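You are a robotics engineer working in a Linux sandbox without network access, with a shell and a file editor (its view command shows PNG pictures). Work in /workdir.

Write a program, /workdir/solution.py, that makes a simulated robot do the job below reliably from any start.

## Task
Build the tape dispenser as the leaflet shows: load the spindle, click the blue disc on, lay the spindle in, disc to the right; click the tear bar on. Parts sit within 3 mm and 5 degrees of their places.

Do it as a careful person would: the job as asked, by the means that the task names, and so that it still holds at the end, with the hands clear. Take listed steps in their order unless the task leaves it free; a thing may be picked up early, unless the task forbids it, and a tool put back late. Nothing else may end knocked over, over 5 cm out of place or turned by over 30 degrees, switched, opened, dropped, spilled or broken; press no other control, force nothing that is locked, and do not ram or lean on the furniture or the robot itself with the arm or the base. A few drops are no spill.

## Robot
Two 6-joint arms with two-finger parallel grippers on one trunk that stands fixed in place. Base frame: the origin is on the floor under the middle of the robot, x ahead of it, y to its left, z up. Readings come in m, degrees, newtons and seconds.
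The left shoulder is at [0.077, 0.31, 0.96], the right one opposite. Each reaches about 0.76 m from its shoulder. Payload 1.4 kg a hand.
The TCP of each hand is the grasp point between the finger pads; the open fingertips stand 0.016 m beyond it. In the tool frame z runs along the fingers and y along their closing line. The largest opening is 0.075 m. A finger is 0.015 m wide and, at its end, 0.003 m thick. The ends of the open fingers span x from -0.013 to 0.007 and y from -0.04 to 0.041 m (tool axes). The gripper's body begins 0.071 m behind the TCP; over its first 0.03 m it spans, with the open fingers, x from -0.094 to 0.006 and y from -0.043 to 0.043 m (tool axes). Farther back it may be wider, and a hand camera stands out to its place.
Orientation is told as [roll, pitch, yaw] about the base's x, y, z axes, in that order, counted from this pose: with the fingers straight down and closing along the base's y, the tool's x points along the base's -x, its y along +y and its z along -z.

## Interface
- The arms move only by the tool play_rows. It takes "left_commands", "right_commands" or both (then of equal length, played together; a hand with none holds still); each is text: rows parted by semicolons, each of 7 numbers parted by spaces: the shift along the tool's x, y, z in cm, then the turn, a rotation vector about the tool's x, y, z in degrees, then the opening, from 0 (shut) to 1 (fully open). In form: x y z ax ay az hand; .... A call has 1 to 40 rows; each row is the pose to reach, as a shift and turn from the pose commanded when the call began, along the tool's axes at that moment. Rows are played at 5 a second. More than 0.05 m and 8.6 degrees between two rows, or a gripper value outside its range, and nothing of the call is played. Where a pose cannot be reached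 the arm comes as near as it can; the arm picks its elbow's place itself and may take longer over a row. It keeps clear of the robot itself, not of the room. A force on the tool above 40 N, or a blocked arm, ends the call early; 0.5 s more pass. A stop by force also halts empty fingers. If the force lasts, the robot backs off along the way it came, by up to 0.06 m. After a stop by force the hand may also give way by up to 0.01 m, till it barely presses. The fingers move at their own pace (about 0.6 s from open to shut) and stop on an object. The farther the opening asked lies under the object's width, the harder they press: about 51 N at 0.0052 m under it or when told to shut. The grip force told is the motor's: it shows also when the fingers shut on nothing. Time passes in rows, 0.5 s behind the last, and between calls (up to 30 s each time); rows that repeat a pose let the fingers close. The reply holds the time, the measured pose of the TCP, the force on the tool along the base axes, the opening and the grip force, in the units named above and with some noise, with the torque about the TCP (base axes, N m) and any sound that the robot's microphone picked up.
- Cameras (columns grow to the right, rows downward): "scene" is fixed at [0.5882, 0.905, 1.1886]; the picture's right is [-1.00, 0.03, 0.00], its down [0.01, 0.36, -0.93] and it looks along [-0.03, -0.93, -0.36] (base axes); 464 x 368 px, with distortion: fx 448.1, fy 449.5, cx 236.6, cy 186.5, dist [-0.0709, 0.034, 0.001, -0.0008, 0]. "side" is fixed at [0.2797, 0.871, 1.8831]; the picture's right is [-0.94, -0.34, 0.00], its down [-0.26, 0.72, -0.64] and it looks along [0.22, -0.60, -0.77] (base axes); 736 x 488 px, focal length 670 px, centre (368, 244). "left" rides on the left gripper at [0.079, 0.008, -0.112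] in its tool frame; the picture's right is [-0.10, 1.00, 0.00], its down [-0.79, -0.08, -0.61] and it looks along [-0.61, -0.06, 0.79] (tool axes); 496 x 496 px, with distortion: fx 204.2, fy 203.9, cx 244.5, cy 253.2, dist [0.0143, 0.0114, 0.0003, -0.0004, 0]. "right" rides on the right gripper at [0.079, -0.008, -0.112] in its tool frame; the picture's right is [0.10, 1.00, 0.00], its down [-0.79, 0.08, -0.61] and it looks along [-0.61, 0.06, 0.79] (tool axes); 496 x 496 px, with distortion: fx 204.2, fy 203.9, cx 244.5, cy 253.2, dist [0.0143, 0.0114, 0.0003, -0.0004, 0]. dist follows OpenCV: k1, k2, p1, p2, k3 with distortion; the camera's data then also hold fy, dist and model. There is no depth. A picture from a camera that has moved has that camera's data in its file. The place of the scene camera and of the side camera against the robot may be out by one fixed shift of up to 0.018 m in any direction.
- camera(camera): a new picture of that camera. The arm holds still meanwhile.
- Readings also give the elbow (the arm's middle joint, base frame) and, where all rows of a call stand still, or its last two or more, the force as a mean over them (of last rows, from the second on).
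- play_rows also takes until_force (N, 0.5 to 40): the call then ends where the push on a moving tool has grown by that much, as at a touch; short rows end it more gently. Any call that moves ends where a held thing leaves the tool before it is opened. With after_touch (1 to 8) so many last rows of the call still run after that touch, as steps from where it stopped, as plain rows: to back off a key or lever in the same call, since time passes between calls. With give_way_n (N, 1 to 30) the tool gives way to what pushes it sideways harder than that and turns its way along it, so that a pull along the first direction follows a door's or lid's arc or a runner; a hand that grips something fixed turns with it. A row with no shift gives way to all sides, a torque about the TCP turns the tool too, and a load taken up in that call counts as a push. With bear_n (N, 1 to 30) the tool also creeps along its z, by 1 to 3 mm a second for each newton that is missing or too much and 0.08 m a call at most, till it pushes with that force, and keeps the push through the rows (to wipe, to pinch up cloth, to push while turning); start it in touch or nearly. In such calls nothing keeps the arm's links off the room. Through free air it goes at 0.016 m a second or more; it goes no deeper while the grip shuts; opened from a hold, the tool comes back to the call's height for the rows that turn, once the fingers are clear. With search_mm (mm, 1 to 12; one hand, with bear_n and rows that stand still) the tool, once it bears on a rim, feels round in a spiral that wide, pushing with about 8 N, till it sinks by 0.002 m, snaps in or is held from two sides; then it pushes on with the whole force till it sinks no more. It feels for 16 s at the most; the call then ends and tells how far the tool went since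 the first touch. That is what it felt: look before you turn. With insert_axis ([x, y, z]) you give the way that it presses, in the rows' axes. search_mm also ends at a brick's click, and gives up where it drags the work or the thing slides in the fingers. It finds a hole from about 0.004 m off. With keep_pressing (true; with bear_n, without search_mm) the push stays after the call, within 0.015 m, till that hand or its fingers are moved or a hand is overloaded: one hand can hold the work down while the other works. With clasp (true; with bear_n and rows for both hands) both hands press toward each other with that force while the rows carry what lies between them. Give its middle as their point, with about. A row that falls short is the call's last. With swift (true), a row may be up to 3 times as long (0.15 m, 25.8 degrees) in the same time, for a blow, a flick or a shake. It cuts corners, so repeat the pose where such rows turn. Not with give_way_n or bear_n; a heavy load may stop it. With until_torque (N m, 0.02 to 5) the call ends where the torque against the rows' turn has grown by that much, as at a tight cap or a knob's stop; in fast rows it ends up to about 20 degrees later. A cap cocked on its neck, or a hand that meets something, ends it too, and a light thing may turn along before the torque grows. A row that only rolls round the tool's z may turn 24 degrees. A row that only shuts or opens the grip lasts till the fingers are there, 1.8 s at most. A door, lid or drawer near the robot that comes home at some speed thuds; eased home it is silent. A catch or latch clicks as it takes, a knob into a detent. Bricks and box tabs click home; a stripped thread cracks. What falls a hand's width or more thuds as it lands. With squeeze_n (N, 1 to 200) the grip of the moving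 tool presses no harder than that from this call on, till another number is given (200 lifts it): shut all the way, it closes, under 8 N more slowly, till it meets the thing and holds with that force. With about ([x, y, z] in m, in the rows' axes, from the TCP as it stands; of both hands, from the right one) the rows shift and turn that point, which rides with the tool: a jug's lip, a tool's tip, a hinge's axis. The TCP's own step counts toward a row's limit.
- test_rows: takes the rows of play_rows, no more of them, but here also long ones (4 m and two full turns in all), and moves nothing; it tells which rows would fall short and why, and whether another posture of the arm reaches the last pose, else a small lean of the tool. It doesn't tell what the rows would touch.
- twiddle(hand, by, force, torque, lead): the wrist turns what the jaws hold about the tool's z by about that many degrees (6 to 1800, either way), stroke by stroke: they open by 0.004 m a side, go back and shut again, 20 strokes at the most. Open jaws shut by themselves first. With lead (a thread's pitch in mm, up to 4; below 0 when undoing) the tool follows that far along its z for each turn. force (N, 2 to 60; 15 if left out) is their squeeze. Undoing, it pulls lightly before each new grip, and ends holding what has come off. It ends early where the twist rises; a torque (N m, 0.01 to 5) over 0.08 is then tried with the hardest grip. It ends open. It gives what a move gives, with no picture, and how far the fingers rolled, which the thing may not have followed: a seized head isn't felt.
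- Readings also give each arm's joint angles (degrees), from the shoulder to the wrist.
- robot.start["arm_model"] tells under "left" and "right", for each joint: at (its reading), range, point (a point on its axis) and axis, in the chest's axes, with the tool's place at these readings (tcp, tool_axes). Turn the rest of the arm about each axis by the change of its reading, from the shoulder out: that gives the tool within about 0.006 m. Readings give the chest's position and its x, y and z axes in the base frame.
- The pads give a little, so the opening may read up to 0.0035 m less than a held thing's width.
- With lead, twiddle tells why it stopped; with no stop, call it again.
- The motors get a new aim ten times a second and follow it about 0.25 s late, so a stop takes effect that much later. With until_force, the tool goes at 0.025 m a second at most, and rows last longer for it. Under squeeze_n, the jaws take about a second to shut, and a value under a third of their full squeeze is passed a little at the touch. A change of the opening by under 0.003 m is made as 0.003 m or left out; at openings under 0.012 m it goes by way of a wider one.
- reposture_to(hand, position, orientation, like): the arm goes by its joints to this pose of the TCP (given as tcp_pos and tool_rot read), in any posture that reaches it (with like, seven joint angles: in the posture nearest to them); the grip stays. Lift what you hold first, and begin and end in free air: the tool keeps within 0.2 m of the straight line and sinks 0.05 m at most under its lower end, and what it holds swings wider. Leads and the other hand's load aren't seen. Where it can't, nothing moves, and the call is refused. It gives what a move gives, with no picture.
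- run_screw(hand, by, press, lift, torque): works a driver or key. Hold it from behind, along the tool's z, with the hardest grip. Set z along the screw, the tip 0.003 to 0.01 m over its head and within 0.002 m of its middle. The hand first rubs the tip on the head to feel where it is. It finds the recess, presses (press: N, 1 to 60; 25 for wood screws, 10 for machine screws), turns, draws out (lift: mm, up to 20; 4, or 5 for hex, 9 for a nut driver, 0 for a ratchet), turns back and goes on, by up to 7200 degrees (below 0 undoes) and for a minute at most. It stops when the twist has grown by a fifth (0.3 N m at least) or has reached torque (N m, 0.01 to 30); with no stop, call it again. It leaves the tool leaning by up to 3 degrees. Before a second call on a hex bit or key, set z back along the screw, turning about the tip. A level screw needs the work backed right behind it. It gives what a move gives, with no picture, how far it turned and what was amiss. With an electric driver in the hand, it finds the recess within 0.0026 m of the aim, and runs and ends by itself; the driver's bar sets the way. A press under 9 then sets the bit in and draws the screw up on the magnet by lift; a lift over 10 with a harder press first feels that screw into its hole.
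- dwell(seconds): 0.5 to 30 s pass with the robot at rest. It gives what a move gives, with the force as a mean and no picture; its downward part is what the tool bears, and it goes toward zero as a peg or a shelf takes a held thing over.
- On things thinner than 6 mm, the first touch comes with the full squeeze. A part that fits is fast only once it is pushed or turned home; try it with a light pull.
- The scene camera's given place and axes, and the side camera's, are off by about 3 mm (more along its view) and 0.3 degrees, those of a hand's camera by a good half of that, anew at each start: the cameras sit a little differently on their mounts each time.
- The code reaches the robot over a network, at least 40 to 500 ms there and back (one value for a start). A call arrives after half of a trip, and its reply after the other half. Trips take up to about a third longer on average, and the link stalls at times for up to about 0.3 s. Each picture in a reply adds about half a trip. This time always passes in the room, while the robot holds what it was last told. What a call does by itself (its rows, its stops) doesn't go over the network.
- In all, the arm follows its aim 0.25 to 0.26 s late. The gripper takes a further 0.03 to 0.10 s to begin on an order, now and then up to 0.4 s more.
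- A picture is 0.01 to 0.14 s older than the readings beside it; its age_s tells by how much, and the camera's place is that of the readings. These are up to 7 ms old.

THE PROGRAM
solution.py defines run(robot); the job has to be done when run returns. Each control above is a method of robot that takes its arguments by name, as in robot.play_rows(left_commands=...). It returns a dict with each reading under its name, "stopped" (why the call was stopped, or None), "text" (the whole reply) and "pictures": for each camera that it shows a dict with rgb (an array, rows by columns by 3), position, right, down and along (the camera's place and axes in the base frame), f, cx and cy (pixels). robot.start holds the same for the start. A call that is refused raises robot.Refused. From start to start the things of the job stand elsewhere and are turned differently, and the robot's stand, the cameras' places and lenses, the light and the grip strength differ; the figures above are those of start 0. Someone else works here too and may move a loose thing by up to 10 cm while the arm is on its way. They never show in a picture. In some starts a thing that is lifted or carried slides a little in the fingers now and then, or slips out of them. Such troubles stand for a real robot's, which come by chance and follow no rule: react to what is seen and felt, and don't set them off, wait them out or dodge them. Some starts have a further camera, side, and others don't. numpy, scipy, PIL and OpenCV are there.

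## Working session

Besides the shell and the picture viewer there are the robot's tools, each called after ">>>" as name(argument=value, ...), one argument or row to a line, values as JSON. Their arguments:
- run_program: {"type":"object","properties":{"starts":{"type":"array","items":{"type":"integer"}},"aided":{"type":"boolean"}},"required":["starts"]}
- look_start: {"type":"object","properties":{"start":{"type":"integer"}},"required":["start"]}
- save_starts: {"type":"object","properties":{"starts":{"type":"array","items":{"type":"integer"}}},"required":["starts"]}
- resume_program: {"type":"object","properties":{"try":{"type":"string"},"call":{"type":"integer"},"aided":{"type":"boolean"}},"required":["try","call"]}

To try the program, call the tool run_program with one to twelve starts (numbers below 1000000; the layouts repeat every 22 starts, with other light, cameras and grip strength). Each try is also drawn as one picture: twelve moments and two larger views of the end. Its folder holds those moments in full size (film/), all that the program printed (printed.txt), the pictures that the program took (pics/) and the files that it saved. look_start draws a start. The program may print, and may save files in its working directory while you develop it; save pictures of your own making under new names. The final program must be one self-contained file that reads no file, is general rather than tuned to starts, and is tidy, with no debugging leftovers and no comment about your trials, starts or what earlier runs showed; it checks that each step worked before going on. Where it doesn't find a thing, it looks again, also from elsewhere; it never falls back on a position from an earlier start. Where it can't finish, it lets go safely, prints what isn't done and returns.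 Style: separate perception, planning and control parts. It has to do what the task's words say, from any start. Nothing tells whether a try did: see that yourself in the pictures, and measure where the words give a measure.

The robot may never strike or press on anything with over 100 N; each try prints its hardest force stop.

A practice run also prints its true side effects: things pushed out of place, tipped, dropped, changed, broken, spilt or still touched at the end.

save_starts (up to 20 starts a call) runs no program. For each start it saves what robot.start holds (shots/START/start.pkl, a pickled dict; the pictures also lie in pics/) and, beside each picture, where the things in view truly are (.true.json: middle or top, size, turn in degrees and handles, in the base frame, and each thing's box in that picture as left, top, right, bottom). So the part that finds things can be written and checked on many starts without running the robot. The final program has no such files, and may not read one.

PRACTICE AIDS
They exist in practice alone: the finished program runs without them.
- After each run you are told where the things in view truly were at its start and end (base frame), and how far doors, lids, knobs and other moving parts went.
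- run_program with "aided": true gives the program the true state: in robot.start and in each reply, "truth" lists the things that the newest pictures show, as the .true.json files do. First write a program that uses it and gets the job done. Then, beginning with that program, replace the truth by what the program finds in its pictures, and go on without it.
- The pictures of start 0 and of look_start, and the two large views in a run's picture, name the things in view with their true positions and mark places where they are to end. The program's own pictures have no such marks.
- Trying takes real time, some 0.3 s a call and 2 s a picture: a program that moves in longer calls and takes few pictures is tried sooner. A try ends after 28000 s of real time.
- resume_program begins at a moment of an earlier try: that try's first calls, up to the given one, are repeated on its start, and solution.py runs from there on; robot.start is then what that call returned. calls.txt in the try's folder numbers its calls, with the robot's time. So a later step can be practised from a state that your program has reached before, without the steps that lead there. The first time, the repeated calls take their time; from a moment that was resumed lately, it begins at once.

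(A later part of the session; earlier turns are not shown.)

```bash
cd /workdir; cat src/f_planning.py
```

```text
# ======================================================================================
# Planning
# ======================================================================================

Grip = namedtuple("Grip", "tool width opening cost")
Hold = namedtuple("Hold", "cost side grip")
# A long, narrow fit is entered by one of its ends, leaning, that far inside the seat's end and at first that deep.
Entry = namedtuple("Entry", "ends lean inset bite")
# A thing enters its seat from above by depth, aimed within some distance. It is safely in below the height
# "enough", and the fingers can take it down to "short". Left below "loose", the next part will push it home.
Seat = namedtuple("Seat", "parent local depth within enough short entry middle loose", defaults=[0, None, ZERO, 0])

STAND_OFF, LIFT, HOVER = 0.055, 0.05, 0.025
PLATFORM_FRONT, PLATFORM_TOP = 150, 895
# The robot keeps these spheres about its gripper, camera and wrist (x, y, z, radius) off its own platform.
KEEP_OUT = np.array([(-30, 0, -60, 85), (84, 0, -115, 40), (-44, 0, -166, 50)]) * MM
NO_HOLD = Hold(np.inf, None, None)


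def grips(anchor, closing, approach, reach, width, gap, pitches=range(-60, 61, 10), cost=0.0):
    """Grips on a point of a thing (mm), pitched about the closing line. The fingers end that far beyond the point."""
    family = []
    for way, pitch in product((1, -1), pitches):
        along = FINGER_TIP - (reach - 7 * abs(np.sin(pitch * DEG))) / np.cos(pitch * DEG)
        tool = pose(frame(approach, way * closing, (2, 1)), np.array(anchor) * MM) @ turn(Y, pitch) @ shift(-MM, 0, -along * MM)
        family.append(Grip(tool, width * MM, min((width + 2 * gap) * MM, FULL_OPENING), cost + (pitch / 35) ** 2))
    return family


def pivots(anchor, closing, approach, reach, width, gap, pitches, cost):
    """Grips that swing about a point, with the fingertips that far past it."""
    upright = grips(anchor, closing, approach, reach, width, gap, [0], cost)
    pivot = shift(MM, 0, (FINGER_TIP - reach) * MM)
    return [grip._replace(tool=grip.tool @ pivot @ turn(Y, pitch) @ inverse(pivot)) for grip in upright for pitch in pitches]


ROLL_GRIPS = grips((43.2, 0, 6), X, -Z, 6, 10.5, 9)
PLATE_GRIPS = (grips((0, 0, 58), Y, -Z, 14, 8, 9) + grips((13, 0, 78), Y, -Z, 14, 8, 9, range(-55, 56, 10), cost=1)
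               + grips((0, 0, 30), X, -Y, 3, 56, 8, range(-60, 61, 10), cost=5))
GRIPS = {
    "first plate": PLATE_GRIPS,
    "second plate": PLATE_GRIPS,
    "spindle": grips((0, 0, 127), Y, -Z, 10, PIN, 16),
    "red roll": ROLL_GRIPS,
    "yellow roll": ROLL_GRIPS,
    "spacer": grips((42, 0, 3), X, -Z, 4.5, 8, 9),
    "disc": grips((0, 0, 10), Y, -Z, 5, 42, 9),
    "tear bar": grips((0, 0, 9), X, -Z, 6.5, 18, 10) + pivots((0, 0, 9), Y, -Z, 2, 70, 3, range(-120, 121, 10), 4),
    "reel": (grips((0, 0, 133), Y, -Z, 8, PIN, 16, (-60, -50, -40, -30, 30, 40, 50, 60))
             + grips((36, 0, 69.8), Z, -X, 9, 68.5, 4, (-20, 0, 20), cost=6)),
}

# Turns of a tool that points more or less down.
LEANING = np.array([turn(Z, way) @ turn(Y, lean) @ turn(Z, roll) @ pose(DOWN)
                    for way, lean, roll in product(range(0, 360, 30), (0, 12, 24, 32, 40, 48), range(0, 360, 30))])
LEANING_COST = (angle_between(LEANING[:, :3, 2], -Z) / 30) ** 2

RINGS = ("red roll", "spacer", "yellow roll")
# Where shut fingertips press a thing down that hangs above its place, in mm.
TAP_POINTS = {"red roll": (45, 0, 12), "spacer": (43.5, 0, 5), "yellow roll": (45, 0, 12), "tear bar": (0, 0, BAR_TOP)}
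TAP_POINTS |= dict.fromkeys(PLATES, (15, 0, PLATE_TOP))
# How a held thing may have slid unnoticed: the hand's camera sees a plate edge-on and the spindle end-on.
BLIND_SLIDES = {"spindle": spread((1, 1, 4), 1)} | dict.fromkeys(PLATES, spread((4, 0.3, 4), (0.2, 4, 0.3)))
# The ways in which a thing can be put down safely, unless that is upright.
STEADY = {"spindle": turn(X, [95]), "tear bar": turn(Y, [0, 90])} | dict.fromkeys(PLATES, turn(X, [0, 90]))


def ring_seat(foot, height, gripped, loose):
    depth = DRUM_TOP - foot
    short = depth - height + gripped + 1
    return Seat("spindle", shift(z=(foot + height / 2) * MM), depth * MM, 1.2 * MM, 0, short * MM, loose=loose * MM)


def slot_seat(y):
    return Seat("base", shift(SLOT_X * MM, y * MM, SLOT_FLOOR * MM), (BASE_TOP - SLOT_FLOOR) * MM, 0.7 * MM, 10 * MM, 2 * MM,
                Entry(np.outer((28 * MM, -28 * MM), X), 11, 5 * MM, 6.5 * MM))


REEL_MIDDLE = (KEY_FOOT + BOSS_TOP) / 2 * MM * Z
SEATS = {
    "socket": Seat("roll board", shift(*np.multiply(SOCKET, MM), (SOCKET_TOP - KEY_DEPTH - KEY_FOOT) * MM),
                   (KEY_DEPTH + KEY_FOOT) * MM, 0.8 * MM, (KEY_DEPTH + 6) * MM, loose=(KEY_DEPTH + 7) * MM),
    "left slot": slot_seat(SLOT_Y),
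    "right slot": slot_seat(-SLOT_Y),
    "red roll": ring_seat(FLANGE_TOP, 24, 12, 12),
    "spacer": ring_seat(FLANGE_TOP + 24, 10, 6.5, 36),
    "yellow roll": ring_seat(FLANGE_TOP + 34, 24, 12, 4),
    "boss": Seat("spindle", shift(z=DRUM_TOP * MM), (SPINDLE_TOP - DRUM_TOP) * MM, MM, 6 * MM, 3 * MM),
    "notches": Seat("base", shift(SLOT_X * MM, 0, (SLOT_FLOOR + NOTCH_FLOOR + PIN / 2) * MM) @ turn(X, 90) @ pose(p=-REEL_MIDDLE),
                    35 * MM, 1.2 * MM, 13 * MM, 0, Entry(np.outer(-44 * MM, Y), 5, 2 * MM, 8 * MM), REEL_MIDDLE),
    "ridge": Seat("base", shift(POST_X * MM, 0, POST_TOP * MM), (RIDGE_TOP - POST_TOP) * MM, 0.7 * MM, 4 * MM, 1.5 * MM,
                  Entry(np.outer((29 * MM, -29 * MM), Y), 10, -4 * MM, 6 * MM)),
}


def ways_in(name, parent):
    """The turns in which a thing may be held at its seat. Let go askew on the table, the tear bar drops flat."""
    if (name, parent) != ("tear bar", "table"):
        return KINDS[name].symmetry
    return (TWICE[:, None] @ BAR_AXIS @ turn(Y, [0, -25, 25]) @ inverse(BAR_AXIS)).reshape(-1, 4, 4)


def misfit(scene, name, seat):
    """How far the thing is off its seat, along the parent's axes; by how many degrees; and the seat's nearest pose."""
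    kind, T = KINDS[name], scene.relative(name, seat.parent)
    goals = seat.local @ kind.symmetry
    turns = twist_of(inverse(goals) @ T)[:, 3:]
    k = np.linalg.norm(turns, axis=1).argmin()
    return apply(T, seat.middle) - apply(goals[k], seat.middle), np.linalg.norm(turns[k, :2 if kind.round else 3]) / DEG, goals[k]


def entered(scene, name, seat):
    offset, degrees, _ = misfit(scene, name, seat)
    return np.linalg.norm(offset[:2]) < 8 * MM and -6 * MM < offset[2] < seat.depth + 3 * MM and degrees < 25


def seated(scene, name, seat):
    offset, degrees, _ = misfit(scene, name, seat)
    return np.linalg.norm(offset[:2]) < 3 * MM and abs(offset[2]) < 2.5 * MM and degrees < 4.5


def approach(tools, rise=LIFT):
    """For each tool pose, the poses on the way there along the fingers, and on the way up."""
    return np.stack([tools @ shift(z=-back) for back in (0, 0.01, 0.025, STAND_OFF)] + [shift(z=rise) @ tools], -3)


class Planner:
    """Chooses grips and paths that the arms can reach and that keep clear of the things and the room."""

    # The robot's platform and the other arm, where it is parked.
    ROBOT = {side: Shape().box(0, 0, 2 * PLATFORM_FRONT, 1000, 0, PLATFORM_TOP, GREY)
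             .box(150, -SIGN[side] * 480, 330, 240, 1000, 1400, GREY) for side in SIDES}
    EASY, DETOUR = 9, 4  # a cost that needs no second thought, and the cost of putting a thing down on the way

    def __init__(self, scene):
        self.scene = scene
        self.troubles = {side: [] for side in SIDES}  # postures in which something went wrong

    def gaps(self, side, angles, opening, load=(), ignore=()):
        """For each obstacle, the least room left to the arm and to what it carries at any of these joint angles."""
        scene = self.scene
        spheres = [hand_spheres(opening)]
        spheres += [np.insert(apply(scene.relative(name, side), KINDS[name].outline[::2]), 3, MM, 1) for name in load]
        spheres = np.concatenate(spheres)
        joints = scene.kinematics[side].chain(angles)[1]
        forearm = joints[:, 3:4] + np.linspace(0, 0.6, 4)[:, None] * (joints[:, 2:3] - joints[:, 3:4])
        points = np.concatenate([apply(scene.hand_at(side, angles), spheres[:, :3]), forearm], 1).reshape(-1, 3)
        radii = np.tile(np.r_[spheres[:, 3], [0.045] * 4], len(angles))
        height = points[:, 2] - scene.pose("table")[2, 3]
        gaps = {"table": (height - radii).min(), "leaflet": (scene.back() + 0.025 + 0.27 * height - points[:, 0] - radii).min()}
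        bodies = {name: (KINDS[name].shape, scene.pose(name)) for name in scene.known() if name not in (*load, *ignore)}
        for name, (shape, T) in (bodies | {"robot": (self.ROBOT[side], pose())}).items():
            local = apply(inverse(T), points)
            near = np.maximum(shape.low - local, local - shape.high).max(-1) - radii < 0.03
            gaps[name] = (shape.distance(local[near]) - radii[near]).min(initial=0.03)
        return gaps

    def postures(self, side, ways):
        """For each way of the tool, its joint angles and how awkward they are; infinite out of reach."""
        angles, bulk = self.scene.angles_for(side, ways), hand_spheres(0)[-8:]
        margin = self.scene.kinematics[side].margin(angles).min(-1)
        height = (apply(ways, bulk[:, :3])[..., 2] - bulk[:, 3]).min((-1, -2)) - TABLE_HEIGHT
        beyond = np.maximum(apply(ways, KEEP_OUT[:, :3])[..., ::2] - (PLATFORM_FRONT * MM, PLATFORM_TOP * MM), 0)
        room = (np.linalg.norm(beyond, axis=-1) - KEEP_OUT[:, 3]).min((-1, -2))
        strains = np.mean((angles[..., 4] / DEG / 50) ** 2 + (angles[..., 5] / DEG / 110) ** 2, -1)
        strains += (np.maximum(22 - margin, 0) / 10) ** 2 + (np.maximum(11 - margin, 0) / 2.5) ** 2
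        strains += (np.maximum(0.02 - room, 0) / 0.01) ** 2
        for trouble in self.troubles[side]:
            strains += 2 * np.exp(-((np.linalg.norm(angles - trouble, axis=-1).min(-1) / (20 * DEG)) ** 2))
        return angles, np.where((margin > 2) & (np.minimum(height, room) > 0), strains, np.inf)

    def stance(self, side, ways, opening, work, ignore=(), costs=0):
        """The cost and the number of the best of these ways of the tool.

        The fingers may come close to the work; from all else the arm had better keep a distance.
        """
        angles, strains = self.postures(side, ways)
        strains, best = strains + costs, (np.inf, 0)
        for k in np.argsort(strains):
            if strains[k] >= best[0]:
                break
            gaps = self.gaps(side, angles[k], opening, ignore=ignore)
            crowding = sum(max(1 - gap / (0.004 if name in work else 0.015), 0) ** 2 for name, gap in gaps.items())
            if min(gaps.values()) > 0:
                best = min(best, (strains[k] + 3 * crowding, k))
        return best

    def placing(self, name, hold, seat):
        """The best way into the seat with this hold: its cost, the thing's pose there, and the end that leads."""
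        goals, grip, parent, costs = seat.local @ ways_in(name, seat.parent), hold.grip, self.scene.pose(seat.parent), 0
        ends = seat.entry.ends if seat.entry else np.zeros((1, 3))
        goals, ends = np.repeat(goals, len(ends), 0), np.tile(ends, (len(goals), 1))
        ways = approach(shift(z=seat.short) @ parent @ goals @ grip.tool, seat.depth - seat.short + HOVER)
        if seat.entry:
            points, outward = apply(goals, seat.middle) + ends, unit(ends)
            leaning = turn(np.cross(Z, outward), seat.entry.lean) @ pose(p=-points) @ goals @ grip.tool
            mouth = [pose(p=points + seat.depth * Z + k * seat.entry.inset * outward) @ leaning for k in (-1, 1)]
            ways = np.concatenate([ways, parent @ np.stack(mouth, 1)], 1)
            costs = len(seat.entry.ends[1:]) * (1 - np.sum(outward * (goals @ grip.tool)[:, :3, 0], 1))  # best toward the camera
        cost, k = self.stance(hold.side, ways, min(grip.width + 0.008, FULL_OPENING), [seat.parent], self.scene.riders(name), costs)
        return cost, goals[k], ends[k]

    def pickings(self, name, family):
        """The best hold for each arm and each grip that can take the thing where it is."""
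        holds = []
        for grip, side in product(family, SIDES):
            tools = KINDS[name].symmetry @ grip.tool
            cost, k = self.stance(side, approach(self.scene.pose(name) @ tools), grip.opening, self.scene.riders(name) + ["table"])
            holds.append(Hold(grip.cost + cost, side, grip._replace(tool=tools[k])))
        return [hold for hold in holds if hold.cost < np.inf]

    def placings(self, name, family, seat):
        """Each hold, with what it costs to bring the thing into the seat with it."""
        holds = [Hold(grip.cost, side, grip) for grip, side in product(family, SIDES)]
        return [hold._replace(cost=hold.cost + self.placing(name, hold, seat)[0]) for hold in holds]

    def cheapest(self, name, holds, seat):
        """The hold that brings the thing into the seat at the least cost in all."""
        best = NO_HOLD
        for hold in sorted(holds, key=lambda hold: hold.cost):
            if hold.cost < best.cost and (cost := hold.cost + self.placing(name, hold, seat)[0]) < best.cost:
                best = hold._replace(cost=cost)
        return best

    def resting_places(self, name):
        """Seats on bare parts of the table in which the thing lies steadily."""
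        scene, spots = self.scene, table_grid(0.025).reshape(-1, 3)
        outline = np.concatenate([apply(scene.relative(rider, name), KINDS[rider].outline) for rider in scene.riders(name)])
        rests = STEADY.get(name, pose()[None]) @ pose(p=-KINDS[name].shape.middle)
        rests = shift(z=-apply(rests, outline)[..., 2].min(-1)) @ rests
        taken = [scene.cells[~(scene.cloth & scene.top)]]
        for other in set(scene.known()) - set(scene.riders(name)):
            shape, local = KINDS[other].shape, apply(scene.relative("table", other), scene.cells)
            taken.append(scene.cells[np.linalg.norm(local - np.clip(local, shape.low, shape.high), axis=-1) < 0.01])
        taken = KDTree(np.concatenate(taken)[:, :2])
        spots = spots[(taken.query(spots[:, :2])[0] > 0.025) & (np.abs(spots[:, :2]) < 0.47).all(1)]
        poses = (pose(p=spots)[:, None, None] @ turn(Z, np.arange(0, 360, 30))[:, None] @ rests).reshape(-1, 4, 4)
        poses = poses[taken.query(apply(poses, outline[::1 + len(outline) // 40])[..., :2])[0].min(-1) > 0.016]
        chosen = np.random.default_rng(0).permutation(len(poses))[:1200]
        return [Seat("table", T, HOVER, 3 * MM, 14 * MM, 2 * MM * (name == "tear bar")) for T in poses[chosen]]

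    def stopover(self, name, firsts, lasts=(), spare=()):
        """Where best to put the thing down with one of the first holds, so that it can go on to one of the last.

        Gives the first hold, with the cost of it all, and the place. The way on may have one more stopover.
        """
        places, best = self.resting_places(name) + list(spare), (NO_HOLD, None)
        if not places:
            return best
        rests = np.array([self.scene.pose(place.parent) @ place.local for place in places])

        def strains(holds, turns=KINDS[name].symmetry):
            poses = rests[:, None] @ turns[::3 if KINDS[name].round else 1]
            return np.array([self.postures(hold.side, approach(poses @ hold.grip.tool))[1].min(1) for hold in holds])

        def least(table, holds):
            return (table + np.array([[hold.cost] for hold in holds])).min(0)

        bounds = least(strains(firsts, ways_in(name, "table")), firsts)
        if lasts:
            table = strains(lasts)
            longer = (strains(lasts, ways_in(name, "table")) + least(table, lasts)).min(1) + self.DETOUR
            lasts = [hold._replace(cost=min(hold.cost, hold.grip.cost + cost)) for hold, cost in zip(lasts, longer)]
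            bounds += least(table, lasts)
        for k in np.argsort(bounds)[:40]:
            if bounds[k] < best[0].cost:
                hold = self.cheapest(name, firsts, places[k])
                cost = hold.cost + self.DETOUR + (self.cheapest(name, lasts, places[k]).cost if lasts else 0)
                if cost < best[0].cost:
                    best = hold._replace(cost=cost), places[k]
        return best

    def transfer(self, name, family, seat, holds, spare=()):
        """The best of these holds, and where to take the thing with it: into its seat, or to a stopover first."""
        plans = [(self.cheapest(name, holds, seat), seat)]
        if holds and plans[0][0].cost > self.EASY:
            plans.append(self.stopover(name, holds, self.placings(name, family, seat), spare))
        return min(plans, key=lambda plan: plan[0].cost)

    def walled_in(self, name, seat, other, other_seat):
        """Whether the thing's seat is hard to get at once the other thing is in place."""
        before = self.scene.save()
        self.scene.put(other, other_seat.parent, other_seat.local, 0)
        cost = min(hold.cost for hold in self.placings(name, GRIPS[name], seat))
        self.scene.restore(before)
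        return cost > self.EASY

    def viewing(self, point):
        """An empty hand and its pose for a close look at a point."""
        tools, empty = pose(p=point) @ LEANING @ shift(z=-0.085), [side for side in SIDES if not self.scene.riders(side)]
        views = [(*self.stance(side, tools[:, None], FULL_OPENING, (), costs=LEANING_COST), side) for side in empty]
        cost, k, side = min(views, default=(np.inf, 0, None))
        return (side, tools[k]) if cost < np.inf else None

    def side_view(self, side, name):
        """A pose in which this hand sees the face of a plate or the flank of the spindle, well away from the holding arm."""
        scene, other, T = self.scene, SIDES[side == "left"], self.scene.pose(name)
        tools, sight = pose(p=T[:3, 3]) @ LEANING @ shift(z=-0.26), np.abs(LEANING[:, :3, 2] @ T[:3, :3])
        facing = sight[:, 1] if name in PLATES else 1 - sight[:, 2]
        joints = scene.kinematics[other].chain(scene.nodes[other + " joints"].angles[None])[1][0]
        limb = np.r_[apply(scene.pose(other), KEEP_OUT[:, :3]), np.linspace(joints[2], joints[3], 5)]
        apart = KDTree(limb).query(apply(tools, KEEP_OUT[:, :3]))[0].min(-1) > 0.17
        fit = apart & (facing > 0.4) & (SIGN[side] * LEANING[:, 1, 2] < 0.1)
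        cost, k = self.stance(side, tools[:, None], FULL_OPENING, (), costs=np.where(fit, 10 * (1 - facing), np.inf))
        return tools[k] if cost < np.inf else None

    def tapping(self, name, point):
        """The best hold for pressing a point of the thing down with the lowest corner of the shut fingertips."""
        corner = np.clip(-6 * LEANING[:, 2, :2], -1, 1) * (7, 3) + (1, 0)
        tools = pose(p=point) @ LEANING @ shift(*-corner.T * MM, -FINGER_TIP * MM)
        riders, holds = self.scene.riders(name), []
        for side in SIDES:
            cost, k = self.stance(side, approach(tools), 0, [self.scene.nodes[name].parent], riders, LEANING_COST)
            holds.append(Hold(cost, side, Grip(inverse(self.scene.pose(name)) @ tools[k], 0, 0, 0)))
        return min(holds, key=lambda hold: hold.cost)

    def raised(self, side, angles, level):
        """The posture with the tool at that height or above, drawn in toward the shoulder where reach demands."""
        kinematics = self.scene.kinematics[side]
        T = kinematics.forward(angles)
        if T[2, 3] >= level:
            return angles
        inward = unit((kinematics.root - T[:3, 3]) * (1, 1, 0))
        options = kinematics.solve(pose(p=(level - T[2, 3]) * Z + np.outer(np.arange(0, 0.15, 0.01), inward)) @ T)
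        return options[np.minimum(kinematics.margin(options), 3).argmax()]

    def route(self, side, start, goal, openings, load=()):
        """Joint angles to pass through: up as far as needed, across, and down. The fingers move on the way across."""
        kinematics, best = self.scene.kinematics[side], (-np.inf, np.array([start, goal]))

        def shortfall(a, b, opening, leeway):
            path = np.linspace(a, b, 2 + int(np.abs(b - a).max() / DEG / 1.5))
            gaps = self.gaps(side, path, opening, load)
            return min(gap - min(leeway.get(name, 1) - 2 * MM, 0.02) for name, gap in gaps.items())

        first, last = (self.gaps(side, end[None], opening, load) for end, opening in zip((start, goal), openings))
        room = {name: min(first[name], last[name]) for name in ("robot", "leaflet")}
        for level in np.arange(0.78, 1.12, 0.03):
            corners = np.array([start, self.raised(side, start, level), self.raised(side, goal, level), goal])
            if kinematics.margin(corners[1:3]).min() >= min(0, kinematics.margin(corners[::3]).min()):
                worst = min(shortfall(*corners[:2], openings[0], first), shortfall(*corners[2:], openings[1], last),
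                            *(shortfall(*corners[1:3], opening, room) for opening in set(openings)))
                if worst > best[0] + 0.1 * MM:
                    best = worst, corners
                if worst >= 0:
                    break
        return best[1]
```

```bash
cd /workdir; cat src/g_arm.py src/h_hands.py
```

```text
# ======================================================================================
# Control
# ======================================================================================

class Setback(Exception):
    """A step didn't go as planned; the job takes stock and tries again."""


class Arm:
    """Moves one arm by its joints, allowing for their friction and their softness."""

    STIFFNESS = np.array([250, 320, 400, 15, 17, 15])  # N m per radian
    # How far each joint rests behind its command after turning backward, and forward. Refined while working.
    LAG = np.array([[-0.25, -0.35, 0.0, -0.5, -0.6, -0.6], [0.25, 0.1, 0.55, 0.55, 0.6, 0.8]]) * DEG
    ROW_SHIFT, ROW_TURN, ROWS_PER_CALL = 0.04, 6 * DEG, 26
    PUSHES, HARDEST = (10, 18, 25, 31, 37, 43, 49, 55), 35

    def __init__(self, robot, scene, side):
        self.robot, self.scene, self.side, self.kinematics = robot, scene, side, scene.kinematics[side]
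        self.take(robot.start)
        self.command, self.command_known = self.angles, False
        self.opening, self.lag, self.preload, self.clicks = FULL_OPENING, self.LAG.copy(), np.zeros(6), 0
        self.hold = NO_HOLD

    @property
    def pose(self):
        return self.scene.pose(self.side)

    def take(self, reply):
        self.reading = read_pose(reply, self.side)
        self.angles = self.scene.read_arm(self.side, self.reading)
        self.force = np.array(reply.get(self.side + "_mean force", reply[self.side + "_contact_force"]))
        self.width = self.scene.opening[self.side] = reply[self.side + "_opening"]
        self.scene.flex(self.side, max(self.force[2] - 1.5, 0))

    def listen(self, reply):
        self.clicks += any(sound in str(reply.get("heard")) for sound in ("snap", "click"))

    def synchronise(self):
        """Rows count from the commanded pose, which a stop leaves unknown. This sets it anew, in free air."""
        if not self.command_known:
            position, command = self.reading[:3, 3], self.kinematics.solve(self.reading)
            orientation = Rotation.from_matrix(self.reading[:3, :3] @ DOWN).as_euler("xyz", degrees=True)
            try:
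                self.take(self.robot.reposture_to(hand=self.side, position=position.tolist(), orientation=orientation.tolist()))
            except self.robot.Refused:
                return
            self.command, self.command_known = command, True

    def play(self, commands, **options):
        for first in range(0, len(commands), self.ROWS_PER_CALL):
            part = np.array(commands[first:first + self.ROWS_PER_CALL])
            twists = twist_of(inverse(self.kinematics.forward(self.command)) @ self.kinematics.forward(part))
            rows = np.c_[twists[:, :3] * 100, twists[:, 3:] / DEG, np.full(len(part), self.opening / FULL_OPENING)]
            text = ";".join(" ".join(f"{value:.4f}" for value in row) for row in rows)
            reply = self.robot.play_rows(**{self.side + "_commands": text}, **options)
            self.take(reply)
            self.command = part[-1]
            self.listen(reply)
            if reply["stopped"]:
                self.command, self.command_known, self.preload = self.angles, False, np.zeros(6)
                raise Setback(f"the {self.side} arm stopped: {reply['stopped']}")
        return reply

    def timed(self, corners, pace):
        """One set of joint angles per row along the corners, starting and ending gently."""
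        fine = np.concatenate([np.linspace(a, b, 20, endpoint=False) for a, b in zip(corners, corners[1:])] + [corners[-1:]])
        poses = self.kinematics.forward(fine)
        steps = twist_of(inverse(poses[:-1]) @ poses[1:])
        shifts, turns = np.linalg.norm(steps[:, :3], axis=1), np.linalg.norm(steps[:, 3:], axis=1)
        way = np.r_[0, np.cumsum(np.maximum(shifts / self.ROW_SHIFT, turns / self.ROW_TURN) + 1e-9)]
        time = np.linspace(0, 1, 3 + int(1.5 * way[-1] / pace))
        return np.stack([np.interp(way[-1] * time**2 * (3 - 2 * time), way, joint) for joint in fine.T], 1)

    def give(self, angles, force, point=ZERO):
        """How far the joints yield while a point that rides on the tool pushes with this force (base axes)."""
        return force @ self.kinematics.jacobian(angles, apply(self.kinematics.forward(angles), point))[:3] / self.STIFFNESS

    def move(self, corners, pace=1.0, push=ZERO):
        """Goes through these joint angles, and ends pushing with that force."""
        path = self.timed(np.array([self.angles, *corners]), pace)
        preload = self.give(path[-1], push)
        rows = max(len(path), 2 + int(np.abs(preload - self.preload).max() / (1.5 * DEG)))
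        path = np.stack([np.interp(np.linspace(0, len(path) - 1, rows), np.arange(len(path)), joint) for joint in path.T], 1)
        offset, commands = self.command - self.angles - self.preload, []
        for before, angles, extra in zip(path, path[1:], np.linspace(self.preload, preload, rows)[1:]):
            offset = np.clip(offset + 8 * (angles - before), *self.lag)
            commands.append(angles + offset + extra)
        self.preload = preload
        lead_in = np.linspace(self.command, commands[0], 2 + int(np.abs(commands[0] - self.command).max() / (1.5 * DEG)))
        self.play([*lead_in[1:-1], *commands, *commands[-1:] * 2])
        return np.isclose(offset, self.lag)

    def glide(self, corners, pace=1.0):
        """A move through free air; where it ends tells more about the joints' lag."""
        in_use = self.move(corners, pace)
        if differ(*self.kinematics.forward(np.array([corners[-1], self.angles])), 0.03, 9):
            raise Setback(f"the {self.side} arm doesn't get there")
        error = np.clip(corners[-1] - self.angles, -DEG, DEG)
        self.lag = np.clip(self.lag + (0.25 + 0.35 * in_use) * error * in_use.any(0), -3 * DEG, 3 * DEG)
        self.lag.sort(0)

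    def line(self, tool):
        """Joint angles along the straight way to a pose."""
        start = self.scene.hand_at(self.side, self.angles)
        angles = self.scene.angles_for(self.side, start @ pose_of(np.linspace(0, twist_of(inverse(start) @ tool), 5)[1:]))
        if self.kinematics.margin(angles).min() < min(-5, self.kinematics.margin(self.angles)):
            raise Setback(f"out of the {self.side} arm's reach")
        return angles

    def miss(self, tool):
        """How far the hand is from a pose, in base axes: its shift and its turn."""
        return (twist_of(inverse(self.pose) @ tool).reshape(2, 3) @ self.pose[:3, :3].T).ravel()

    def settle(self, tool, within=(1.5 * MM, 2.5 * MM), tries=4, pace=0.4):
        """Goes straight to a pose and corrects till it is met, sideways and in height."""
        for _ in range(tries):
            self.glide(self.line(tool), pace)
            miss = self.miss(tool)
            if np.linalg.norm(miss[:2]) < within[0] and abs(miss[2]) < within[1] and np.linalg.norm(miss[3:]) < DEG:
                break

    def relax(self):
        self.move([self.angles])

    def press(self, tool):
        """Pushes down at this pose, harder and harder till something clicks, and steers against drifting off."""
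        clicks, aim = self.clicks, tool
        for force in self.PUSHES:
            if self.clicks == clicks and self.force[2] < self.HARDEST:
                self.move(self.line(aim)[-1:], 0.1, push=-force * Z)
                aim = shift(*np.clip(0.7 * self.miss(tool)[:2], -3 * MM, 3 * MM)) @ aim

    def grip(self, opening):
        self.opening = opening
        self.play([self.command] * 5)


class Fitting:
    """Works a held thing into its seat by sight and touch. Offsets count from its place, along the parent's axes."""

    STEP, CLOSE, TOUCH, TRIES = 6 * MM, 1.5 * MM, 3.5, 10
    SIDE_STIFFNESS = 0.27 / MM

    def __init__(self, hands, arm, name, seat, goal, end):
        self.hands, self.arm, self.scene = hands, arm, arm.scene
        self.name, self.seat, self.goal, self.end = name, seat, goal, end
        # The point of the thing that leads, how far it is kept aside, and how the thing leans about it.
        self.point, self.aside, self.lean = apply(goal, seat.middle), ZERO, pose()
        self.tight = np.array([X, Y])

    def tool(self, height):
        local = pose(p=self.point + self.aside + height * Z) @ self.lean @ pose(p=-self.point) @ self.goal
        return self.scene.pose(self.seat.parent) @ local @ self.scene.relative(self.arm.side, self.name)

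    def offset(self):
        return apply(self.scene.relative(self.name, self.seat.parent) @ inverse(self.goal), self.point) - self.point

    def height(self):
        return self.offset()[2]

    def look(self):
        self.hands.confirm(self.arm, self.seat.parent)

    def go(self, height, pace=0.1, push=ZERO):
        """Takes the thing to that height, where its leading point may push sideways with some force."""
        arm, tool, parent = self.arm, self.tool(height), self.scene.pose(self.seat.parent)
        path, point = arm.line(tool), apply(inverse(tool) @ parent, self.point + height * Z)
        arm.move(path + np.linspace(0, arm.give(path[-1], parent[:3, :3] @ push, point), len(path) + 1)[1:], pace)

    def aim(self, height):
        """Holds the thing at that height and corrects till it is seen to be in line."""
        for _ in range(3):
            self.arm.settle(self.tool(height), (self.seat.within, 2.5 * MM), tries=2)
            self.look()
            if np.linalg.norm(self.tight @ (self.offset() - self.aside)) < max(self.seat.within, MM):
                break

    def descend(self, bottom):
        """Lowers the thing step by step till it is there or held up."""
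        while (before := self.height()) > bottom + self.CLOSE:
            self.go(max(bottom - self.CLOSE, before - self.STEP))
            if self.arm.force[2] > self.TOUCH or not bottom + self.CLOSE < self.height() < before - self.CLOSE:
                self.look()
                if self.height() > max(before - self.CLOSE, bottom + self.CLOSE):
                    return False
        return True

    def sink(self, bottom):
        """Each time the thing is held up, lifts it off and tries again a little farther from the first aim."""
        aside, height = self.aside, self.seat.depth
        for k in range(self.TRIES):
            bias = np.array([np.cos(2.4 * k), np.sin(2.4 * k), 0]) * np.sqrt(max(k - 1, 0)) * self.seat.within
            self.aside = aside + bias @ self.tight.T @ self.tight
            self.aim(height + 3.5 * MM)
            if self.descend(bottom):
                return
            height = self.height()
            self.go(height + 3 * MM)
        raise Setback(f"the {self.name} doesn't go in")

    def dip(self, entry):
        """Leans the thing so that one end leads."""
        self.point, self.aside, self.tight = self.point + self.end, -entry.inset * unit(self.end), np.cross(Z, unit(self.end))[None]
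        self.lean = turn(self.tight[0], entry.lean)

    def straighten(self, entry, bottom):
        """With the leading end in, slides it against the seat's end and rights the thing there.

        If the trailing end lands on the rim, the thing is pushed on under light pressure till that end drops in.
        """
        first, lean, push = self.height(), twist_of(self.lean), self.SIDE_STIFFNESS * entry.inset * np.cross(self.tight[0], Z)
        self.aside = self.offset() @ self.tight.T @ self.tight
        for share in (1, 0.65, 0.3, 0):
            self.lean = pose_of(share * lean)
            for effort in (1, 1.9):
                self.go(max(np.clip(first, self.height() - 4 * MM, self.height() - MM), bottom), 0.15, effort * push)
                if self.height() < first + self.CLOSE:
                    break
        self.point, self.aside, self.tight = apply(self.goal, self.seat.middle), ZERO, np.array([X, Y])
        self.look()

    def insert(self):
        """Takes the thing as far down as the fingers can go, which depends on how deep it sits in them."""
        seat, tools = self.seat, self.goal @ np.array([self.arm.hold.grip.tool, self.scene.relative(self.arm.side, self.name)])
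        bottom = seat.short + (seat.parent == "spindle") * (tools[0, 2, 3] - tools[1, 2, 3])
        enough = max(seat.enough, bottom)
        if seat.entry:
            scale = (1, 0.7, 1.3)[self.hands.jams[self.name] % 3]
            entry = seat.entry._replace(lean=scale * seat.entry.lean, bite=scale * seat.entry.bite)
            self.dip(entry)
            self.sink(seat.depth - entry.bite)
            self.straighten(entry, bottom)
        else:
            self.sink(enough)
        if not self.descend(bottom) and self.height() > enough + self.CLOSE:
            self.hands.jams[self.name] += 1
            raise Setback(f"the {self.name} sticks on its way in")


class Hands:
    """The skills of both arms: looking, picking up, carrying, letting go and pressing down."""

    # Places of the left hand, as x, y, z, pitch and inward yaw; the right hand's are mirrored.
    PARK = (0.24, 0.45, 1.05, -20, 25)
    LOOKOUTS = ((0.26, 0.22, 1.07, -25, 0), (0.40, 0.12, 1.02, -12, 10), (0.40, 0.36, 1.0, -20, 65), (0.25, 0.26, 1.0, 0, 0))

    def __init__(self, robot):
        self.robot, self.scene = robot, Scene(robot.start)
        self.planner = Planner(self.scene)
        self.arms = {side: Arm(robot, self.scene, side) for side in SIDES}
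        self.missed, self.origins, self.jams = set(), {}, Counter()

    def held(self, arm):
        """What is in the fingers, then all that rides on it."""
        return sorted(self.scene.riders(arm.side), key=lambda name: len(self.scene.ancestors(name)))

    def hold(self, arm):
        """How the arm holds its load: as planned, unless the thing has slid far."""
        tool, grip = self.scene.relative(arm.side, self.held(arm)[0]), arm.hold.grip
        if differ(grip.tool, tool, 6 * MM, 10):
            arm.hold = Hold(0, arm.side, grip._replace(tool=tool))
        return arm.hold._replace(cost=0)

    def look(self, arm, *wanted, options=()):
        reply, load = self.robot.camera(camera=arm.side), self.held(arm)[:1]
        arm.listen(reply)
        for name in load:
            self.scene.recall(name, arm.side)
        look = Look(self.scene, reply["pictures"][arm.side], arm.side).update(wanted, [*self.wobble(wanted), *options])
        for name in load:
            self.scene.note_slip(name, arm.side)
        self.missed = (self.missed - look.seen) | (look.missed & set(wanted))
        return look

    def wobble(self, wanted):
        """Options for a look at the standing spindle, which rocks. It may have dropped home, and so may its rings."""
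        scene, loaded = self.scene, self.scene.riders("spindle")
        if scene.nodes["spindle"].parent != "roll board" or not set(wanted) & set(loaded):
            return []
        height = misfit(scene, "spindle", SEATS["socket"])[0][2]
        poses = shift(z=[0, -height] if height > 5 * MM else [0]) @ scene.nodes["spindle"].local
        options = [("spindle", poses, spread(0.6, 0.7), 1.2)]
        hanging = [name for name in RINGS if name in loaded and not seated(scene, name, SEATS[name])]
        return options + [(name, [scene.nodes[name].local, SEATS[name].local], spread(0.7, 1.5)) for name in hanging]

    def confirm(self, arm, name):
        """Looks whether the thing is still about where the plan has it."""
        scene, before = self.scene, self.scene.relative(name, "table")
        for link in ([name] + scene.ancestors(name))[-2:-1]:
            scene.unsettle(link, 0.7, 0.4)
        if name in self.look(arm, *KINDS.keys() & {name}).missed:
            raise Setback(f"the {name} isn't where it was")
        if differ(before, scene.relative(name, "table"), 0.015, 15):
            raise Setback(f"the {name} has moved")

    def travel(self, arm, goal, opening=None):
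        """Takes the arm to these joint angles, round all that is in the way, and on the way sets the empty fingers."""
        arm.synchronise()
        keep = opening is None or self.held(arm)
        corners = self.planner.route(arm.side, arm.angles, goal, (arm.width, arm.width if keep else opening), self.held(arm))
        for k in range(1, len(corners)):
            if not keep and k >= len(corners) - 2:
                arm.opening = opening
            if not np.allclose(corners[k - 1], corners[k]):
                arm.glide(corners[k:k + 1])

    def station(self, arm, place):
        x, y, z, pitch, yaw = place
        goal = arm.kinematics.solve(tool_pose((x, SIGN[arm.side] * y, z), (0, pitch, -SIGN[arm.side] * yaw)))
        if np.abs(goal - arm.angles).max() > 3 * DEG:
            self.travel(arm, goal, FULL_OPENING)

    def use(self, side):
        """Parks the other arm and gives this one."""
        self.station(self.arms[SIDES[side == "left"]], self.PARK)
        return self.arms[side]

    def survey(self, wanted, views=1):
        """Looks from one place after another, from that many at least, till all these things have been seen."""
        missing = set(wanted)
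        for count, (place, side) in enumerate(product(self.LOOKOUTS, SIDES), 1):
            arm = self.use(side)
            self.station(arm, place)
            missing -= self.look(arm, *wanted).seen
            missing |= self.missed & set(wanted)
            if not missing and count >= views:
                return
        self.scene.found -= missing & self.missed
        raise Setback("can't see the " + ", ".join(sorted(missing)))

    def close_up(self, name):
        """Takes a near look at the thing, or at the place where it was last."""
        scene, point = self.scene, apply(self.scene.pose(name), KINDS[name].shape.middle)
        if view := self.planner.viewing(np.minimum(point, (FAR, FAR, TABLE_HEIGHT + 0.07))):
            arm = self.use(view[0])
            self.travel(arm, scene.angles_for(arm.side, view[1]), FULL_OPENING)
            self.look(arm, name)

    def search(self, lost):
        """Looks for these things where they were last, then everywhere."""
        for name in sorted(lost & {*self.scene.known(), *self.origins}):
            self.close_up(name)
        if lost := lost & (KINDS.keys() - self.scene.known() | self.missed):
            self.survey(lost)

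    def pick(self, name, hold):
        scene, grip, arm = self.scene, hold.grip, self.use(hold.side)
        self.travel(arm, scene.angles_for(arm.side, scene.pose(name) @ grip.tool @ shift(z=-STAND_OFF)), FULL_OPENING)
        self.confirm(arm, name)
        arm.opening, near = grip.opening, shift(z=-0.022)
        arm.settle(scene.pose(name) @ grip.tool @ near, tries=1, pace=0.25)
        self.confirm(arm, name)
        arm.settle(scene.pose(name) @ grip.tool @ near, (MM, 3 * MM), tries=1 + 2 * (grip.opening - grip.width < 0.01))
        arm.settle(scene.pose(name) @ grip.tool, tries=3, pace=0.25)
        arm.grip(0)
        if not -3.5 * MM < arm.width - grip.width < 2.5 * MM:
            raise Setback(f"the fingers didn't close on the {name}")
        self.origins[name] = Seat("table", scene.relative(name, "table"), 0.04, MM, 4 * MM)
        scene.grasp(name, arm.side, grip.tool)
        arm.hold = hold
        self.look(arm)
        arm.move(arm.line(shift(z=LIFT) @ arm.pose), pace=0.3)
        self.look(arm)
        return arm

    def hover(self, arm, seat):
        """Brings the held thing over its seat."""
        name = self.held(arm)[0]
        cost, goal, end = self.planner.placing(name, self.hold(arm), seat)
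        if cost == np.inf:
            raise Setback(f"the {name} can't be put there as it is held")
        fitting = Fitting(self, arm, name, seat, goal, end)
        self.travel(arm, self.scene.angles_for(arm.side, fitting.tool(seat.depth + HOVER)))
        fitting.look()
        if name in BLIND_SLIDES and seat.entry:
            self.cross_check(arm)
        return fitting

    def cross_check(self, arm):
        """The other hand looks from the side whether the held thing has slid in a way that its own camera can't see."""
        scene, name, other = self.scene, self.held(arm)[0], self.arms[SIDES[arm.side == "left"]]
        if not self.held(other) and (tool := self.planner.side_view(other.side, name)) is not None:
            self.travel(other, scene.angles_for(other.side, tool), FULL_OPENING)
            slid = scene.nodes[name].local @ shift(z=np.array([0, -8, -16]) * MM)
            if name not in self.look(other, options=[(name, slid, BLIND_SLIDES[name])]).missed:
                scene.note_slip(name, arm.side, 2.5, 3)
            scene.recall(name, arm.side)
            self.station(other, self.PARK)

    def put_down_plan(self, arm):
        """The hold and the place for getting rid of the arm's load; if need be, it goes back where it came from."""
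        name = self.held(arm)[0]
        hold, place = self.planner.stopover(name, [self.hold(arm)])
        return (hold, place) if place else (self.hold(arm), self.origins[name])

    def let_go(self, arm):
        arm.relax()
        arm.grip(min(arm.width + 0.012, FULL_OPENING))
        arm.move(arm.line(arm.pose @ shift(z=-STAND_OFF)), pace=0.3)

    def release(self, fitting):
        offset, _, goal = misfit(self.scene, fitting.name, fitting.seat)
        self.scene.attach(fitting.name, fitting.seat.parent)
        self.let_go(fitting.arm)
        self.inspect(fitting.arm, fitting.name, fitting.seat, goal, offset[2])

    def inspect(self, arm, name, seat, goal, height):
        """Looks how far the thing has gone down from that height; a ring may also hang askew on the drum."""
        scene, deviation = self.scene, spread((0.7, 0.7, 3), (3, 3, 1))
        poses = shift(z=np.arange(0, max(height, 0) + 4 * MM, 6 * MM)) @ goal
        if name in RINGS and seat.parent == "spindle":
            askew = turn(turn(Z, [0, 90, 180, 270])[:, :3, 0], 14 if name == "spacer" else 5)
            poses = np.r_[poses, (poses[2::2, None] @ askew).reshape(-1, 4, 4)]
            for below in RINGS[:RINGS.index(name)]:
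                scene.put(below, "spindle", SEATS[below].local, spread(0.5, 0.5))
        scene.put(name, seat.parent, goal, deviation)
        look = self.look(arm, name, options=[(name, poses, deviation)])
        if name in look.missed or not entered(scene, name, seat):
            scene.attach(name, "table")
        elif scene.built_in(name) and seated(scene, name, seat):
            scene.put(name, seat.parent, goal, spread(0.5, 0.5 if seat.parent == "spindle" else 1))

    def tap(self, name, seat, click):
        """Presses the highest side of a thing down into its seat with the shut fingertips."""
        scene, point = self.scene, np.multiply(TAP_POINTS[name], MM)
        offset, _, goal = misfit(scene, name, seat)
        points, homes = (apply(scene.pose(seat.parent) @ T @ KINDS[name].symmetry, point)
                         for T in (scene.relative(name, seat.parent), goal))
        top = points[points[:, 2].argmax()]
        home = homes[np.linalg.norm(homes - top + offset[2] * Z, axis=1).argmin()]
        hold, drop = self.planner.tapping(name, home), max(top[2] - home[2], 0)
        if hold.side is None or hold.cost == np.inf:
            raise Setback(f"no arm can get at the {name}")
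        arm, tool = self.use(hold.side), scene.relative(name, seat.parent) @ hold.grip.tool

        def above(height):
            return shift(z=height) @ scene.pose(seat.parent) @ tool

        self.travel(arm, scene.angles_for(arm.side, above(drop + HOVER)), 0)
        self.confirm(arm, seat.parent)
        arm.settle(above(drop + 6 * MM), (MM, 2.5 * MM))
        for height in np.linspace(drop, -MM, 2 + int(drop / Fitting.STEP)):
            if arm.force[2] < 18:
                arm.move(arm.line(above(height)), 0.15)
        if click:
            arm.press(above(-MM))
        arm.move(arm.line(above(drop + HOVER)), 0.3)
        self.inspect(arm, name, seat, goal, offset[2])

    def recover(self):
        """After a setback: sees what is still in the fingers and takes the hands out of the work."""
        for arm in self.arms.values():
            self.planner.troubles[arm.side].append(arm.angles)
            for name in self.held(arm)[:1]:
                arm.grip(0)
                if arm.width < 2 * MM:
                    self.scene.attach(name, "table")
                    self.scene.found.discard(name)
            if arm.pose[2, 3] < TABLE_HEIGHT + 0.19 and self.held(arm):
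                arm.move([self.planner.raised(arm.side, arm.angles, arm.reading[2, 3] + LIFT)], pace=0.3)
            elif arm.pose[2, 3] < TABLE_HEIGHT + 0.19:
                arm.grip(min(max(arm.opening, arm.width + 0.012), FULL_OPENING))
                arm.move(arm.line(arm.pose @ shift(z=-STAND_OFF)), pace=0.3)
```

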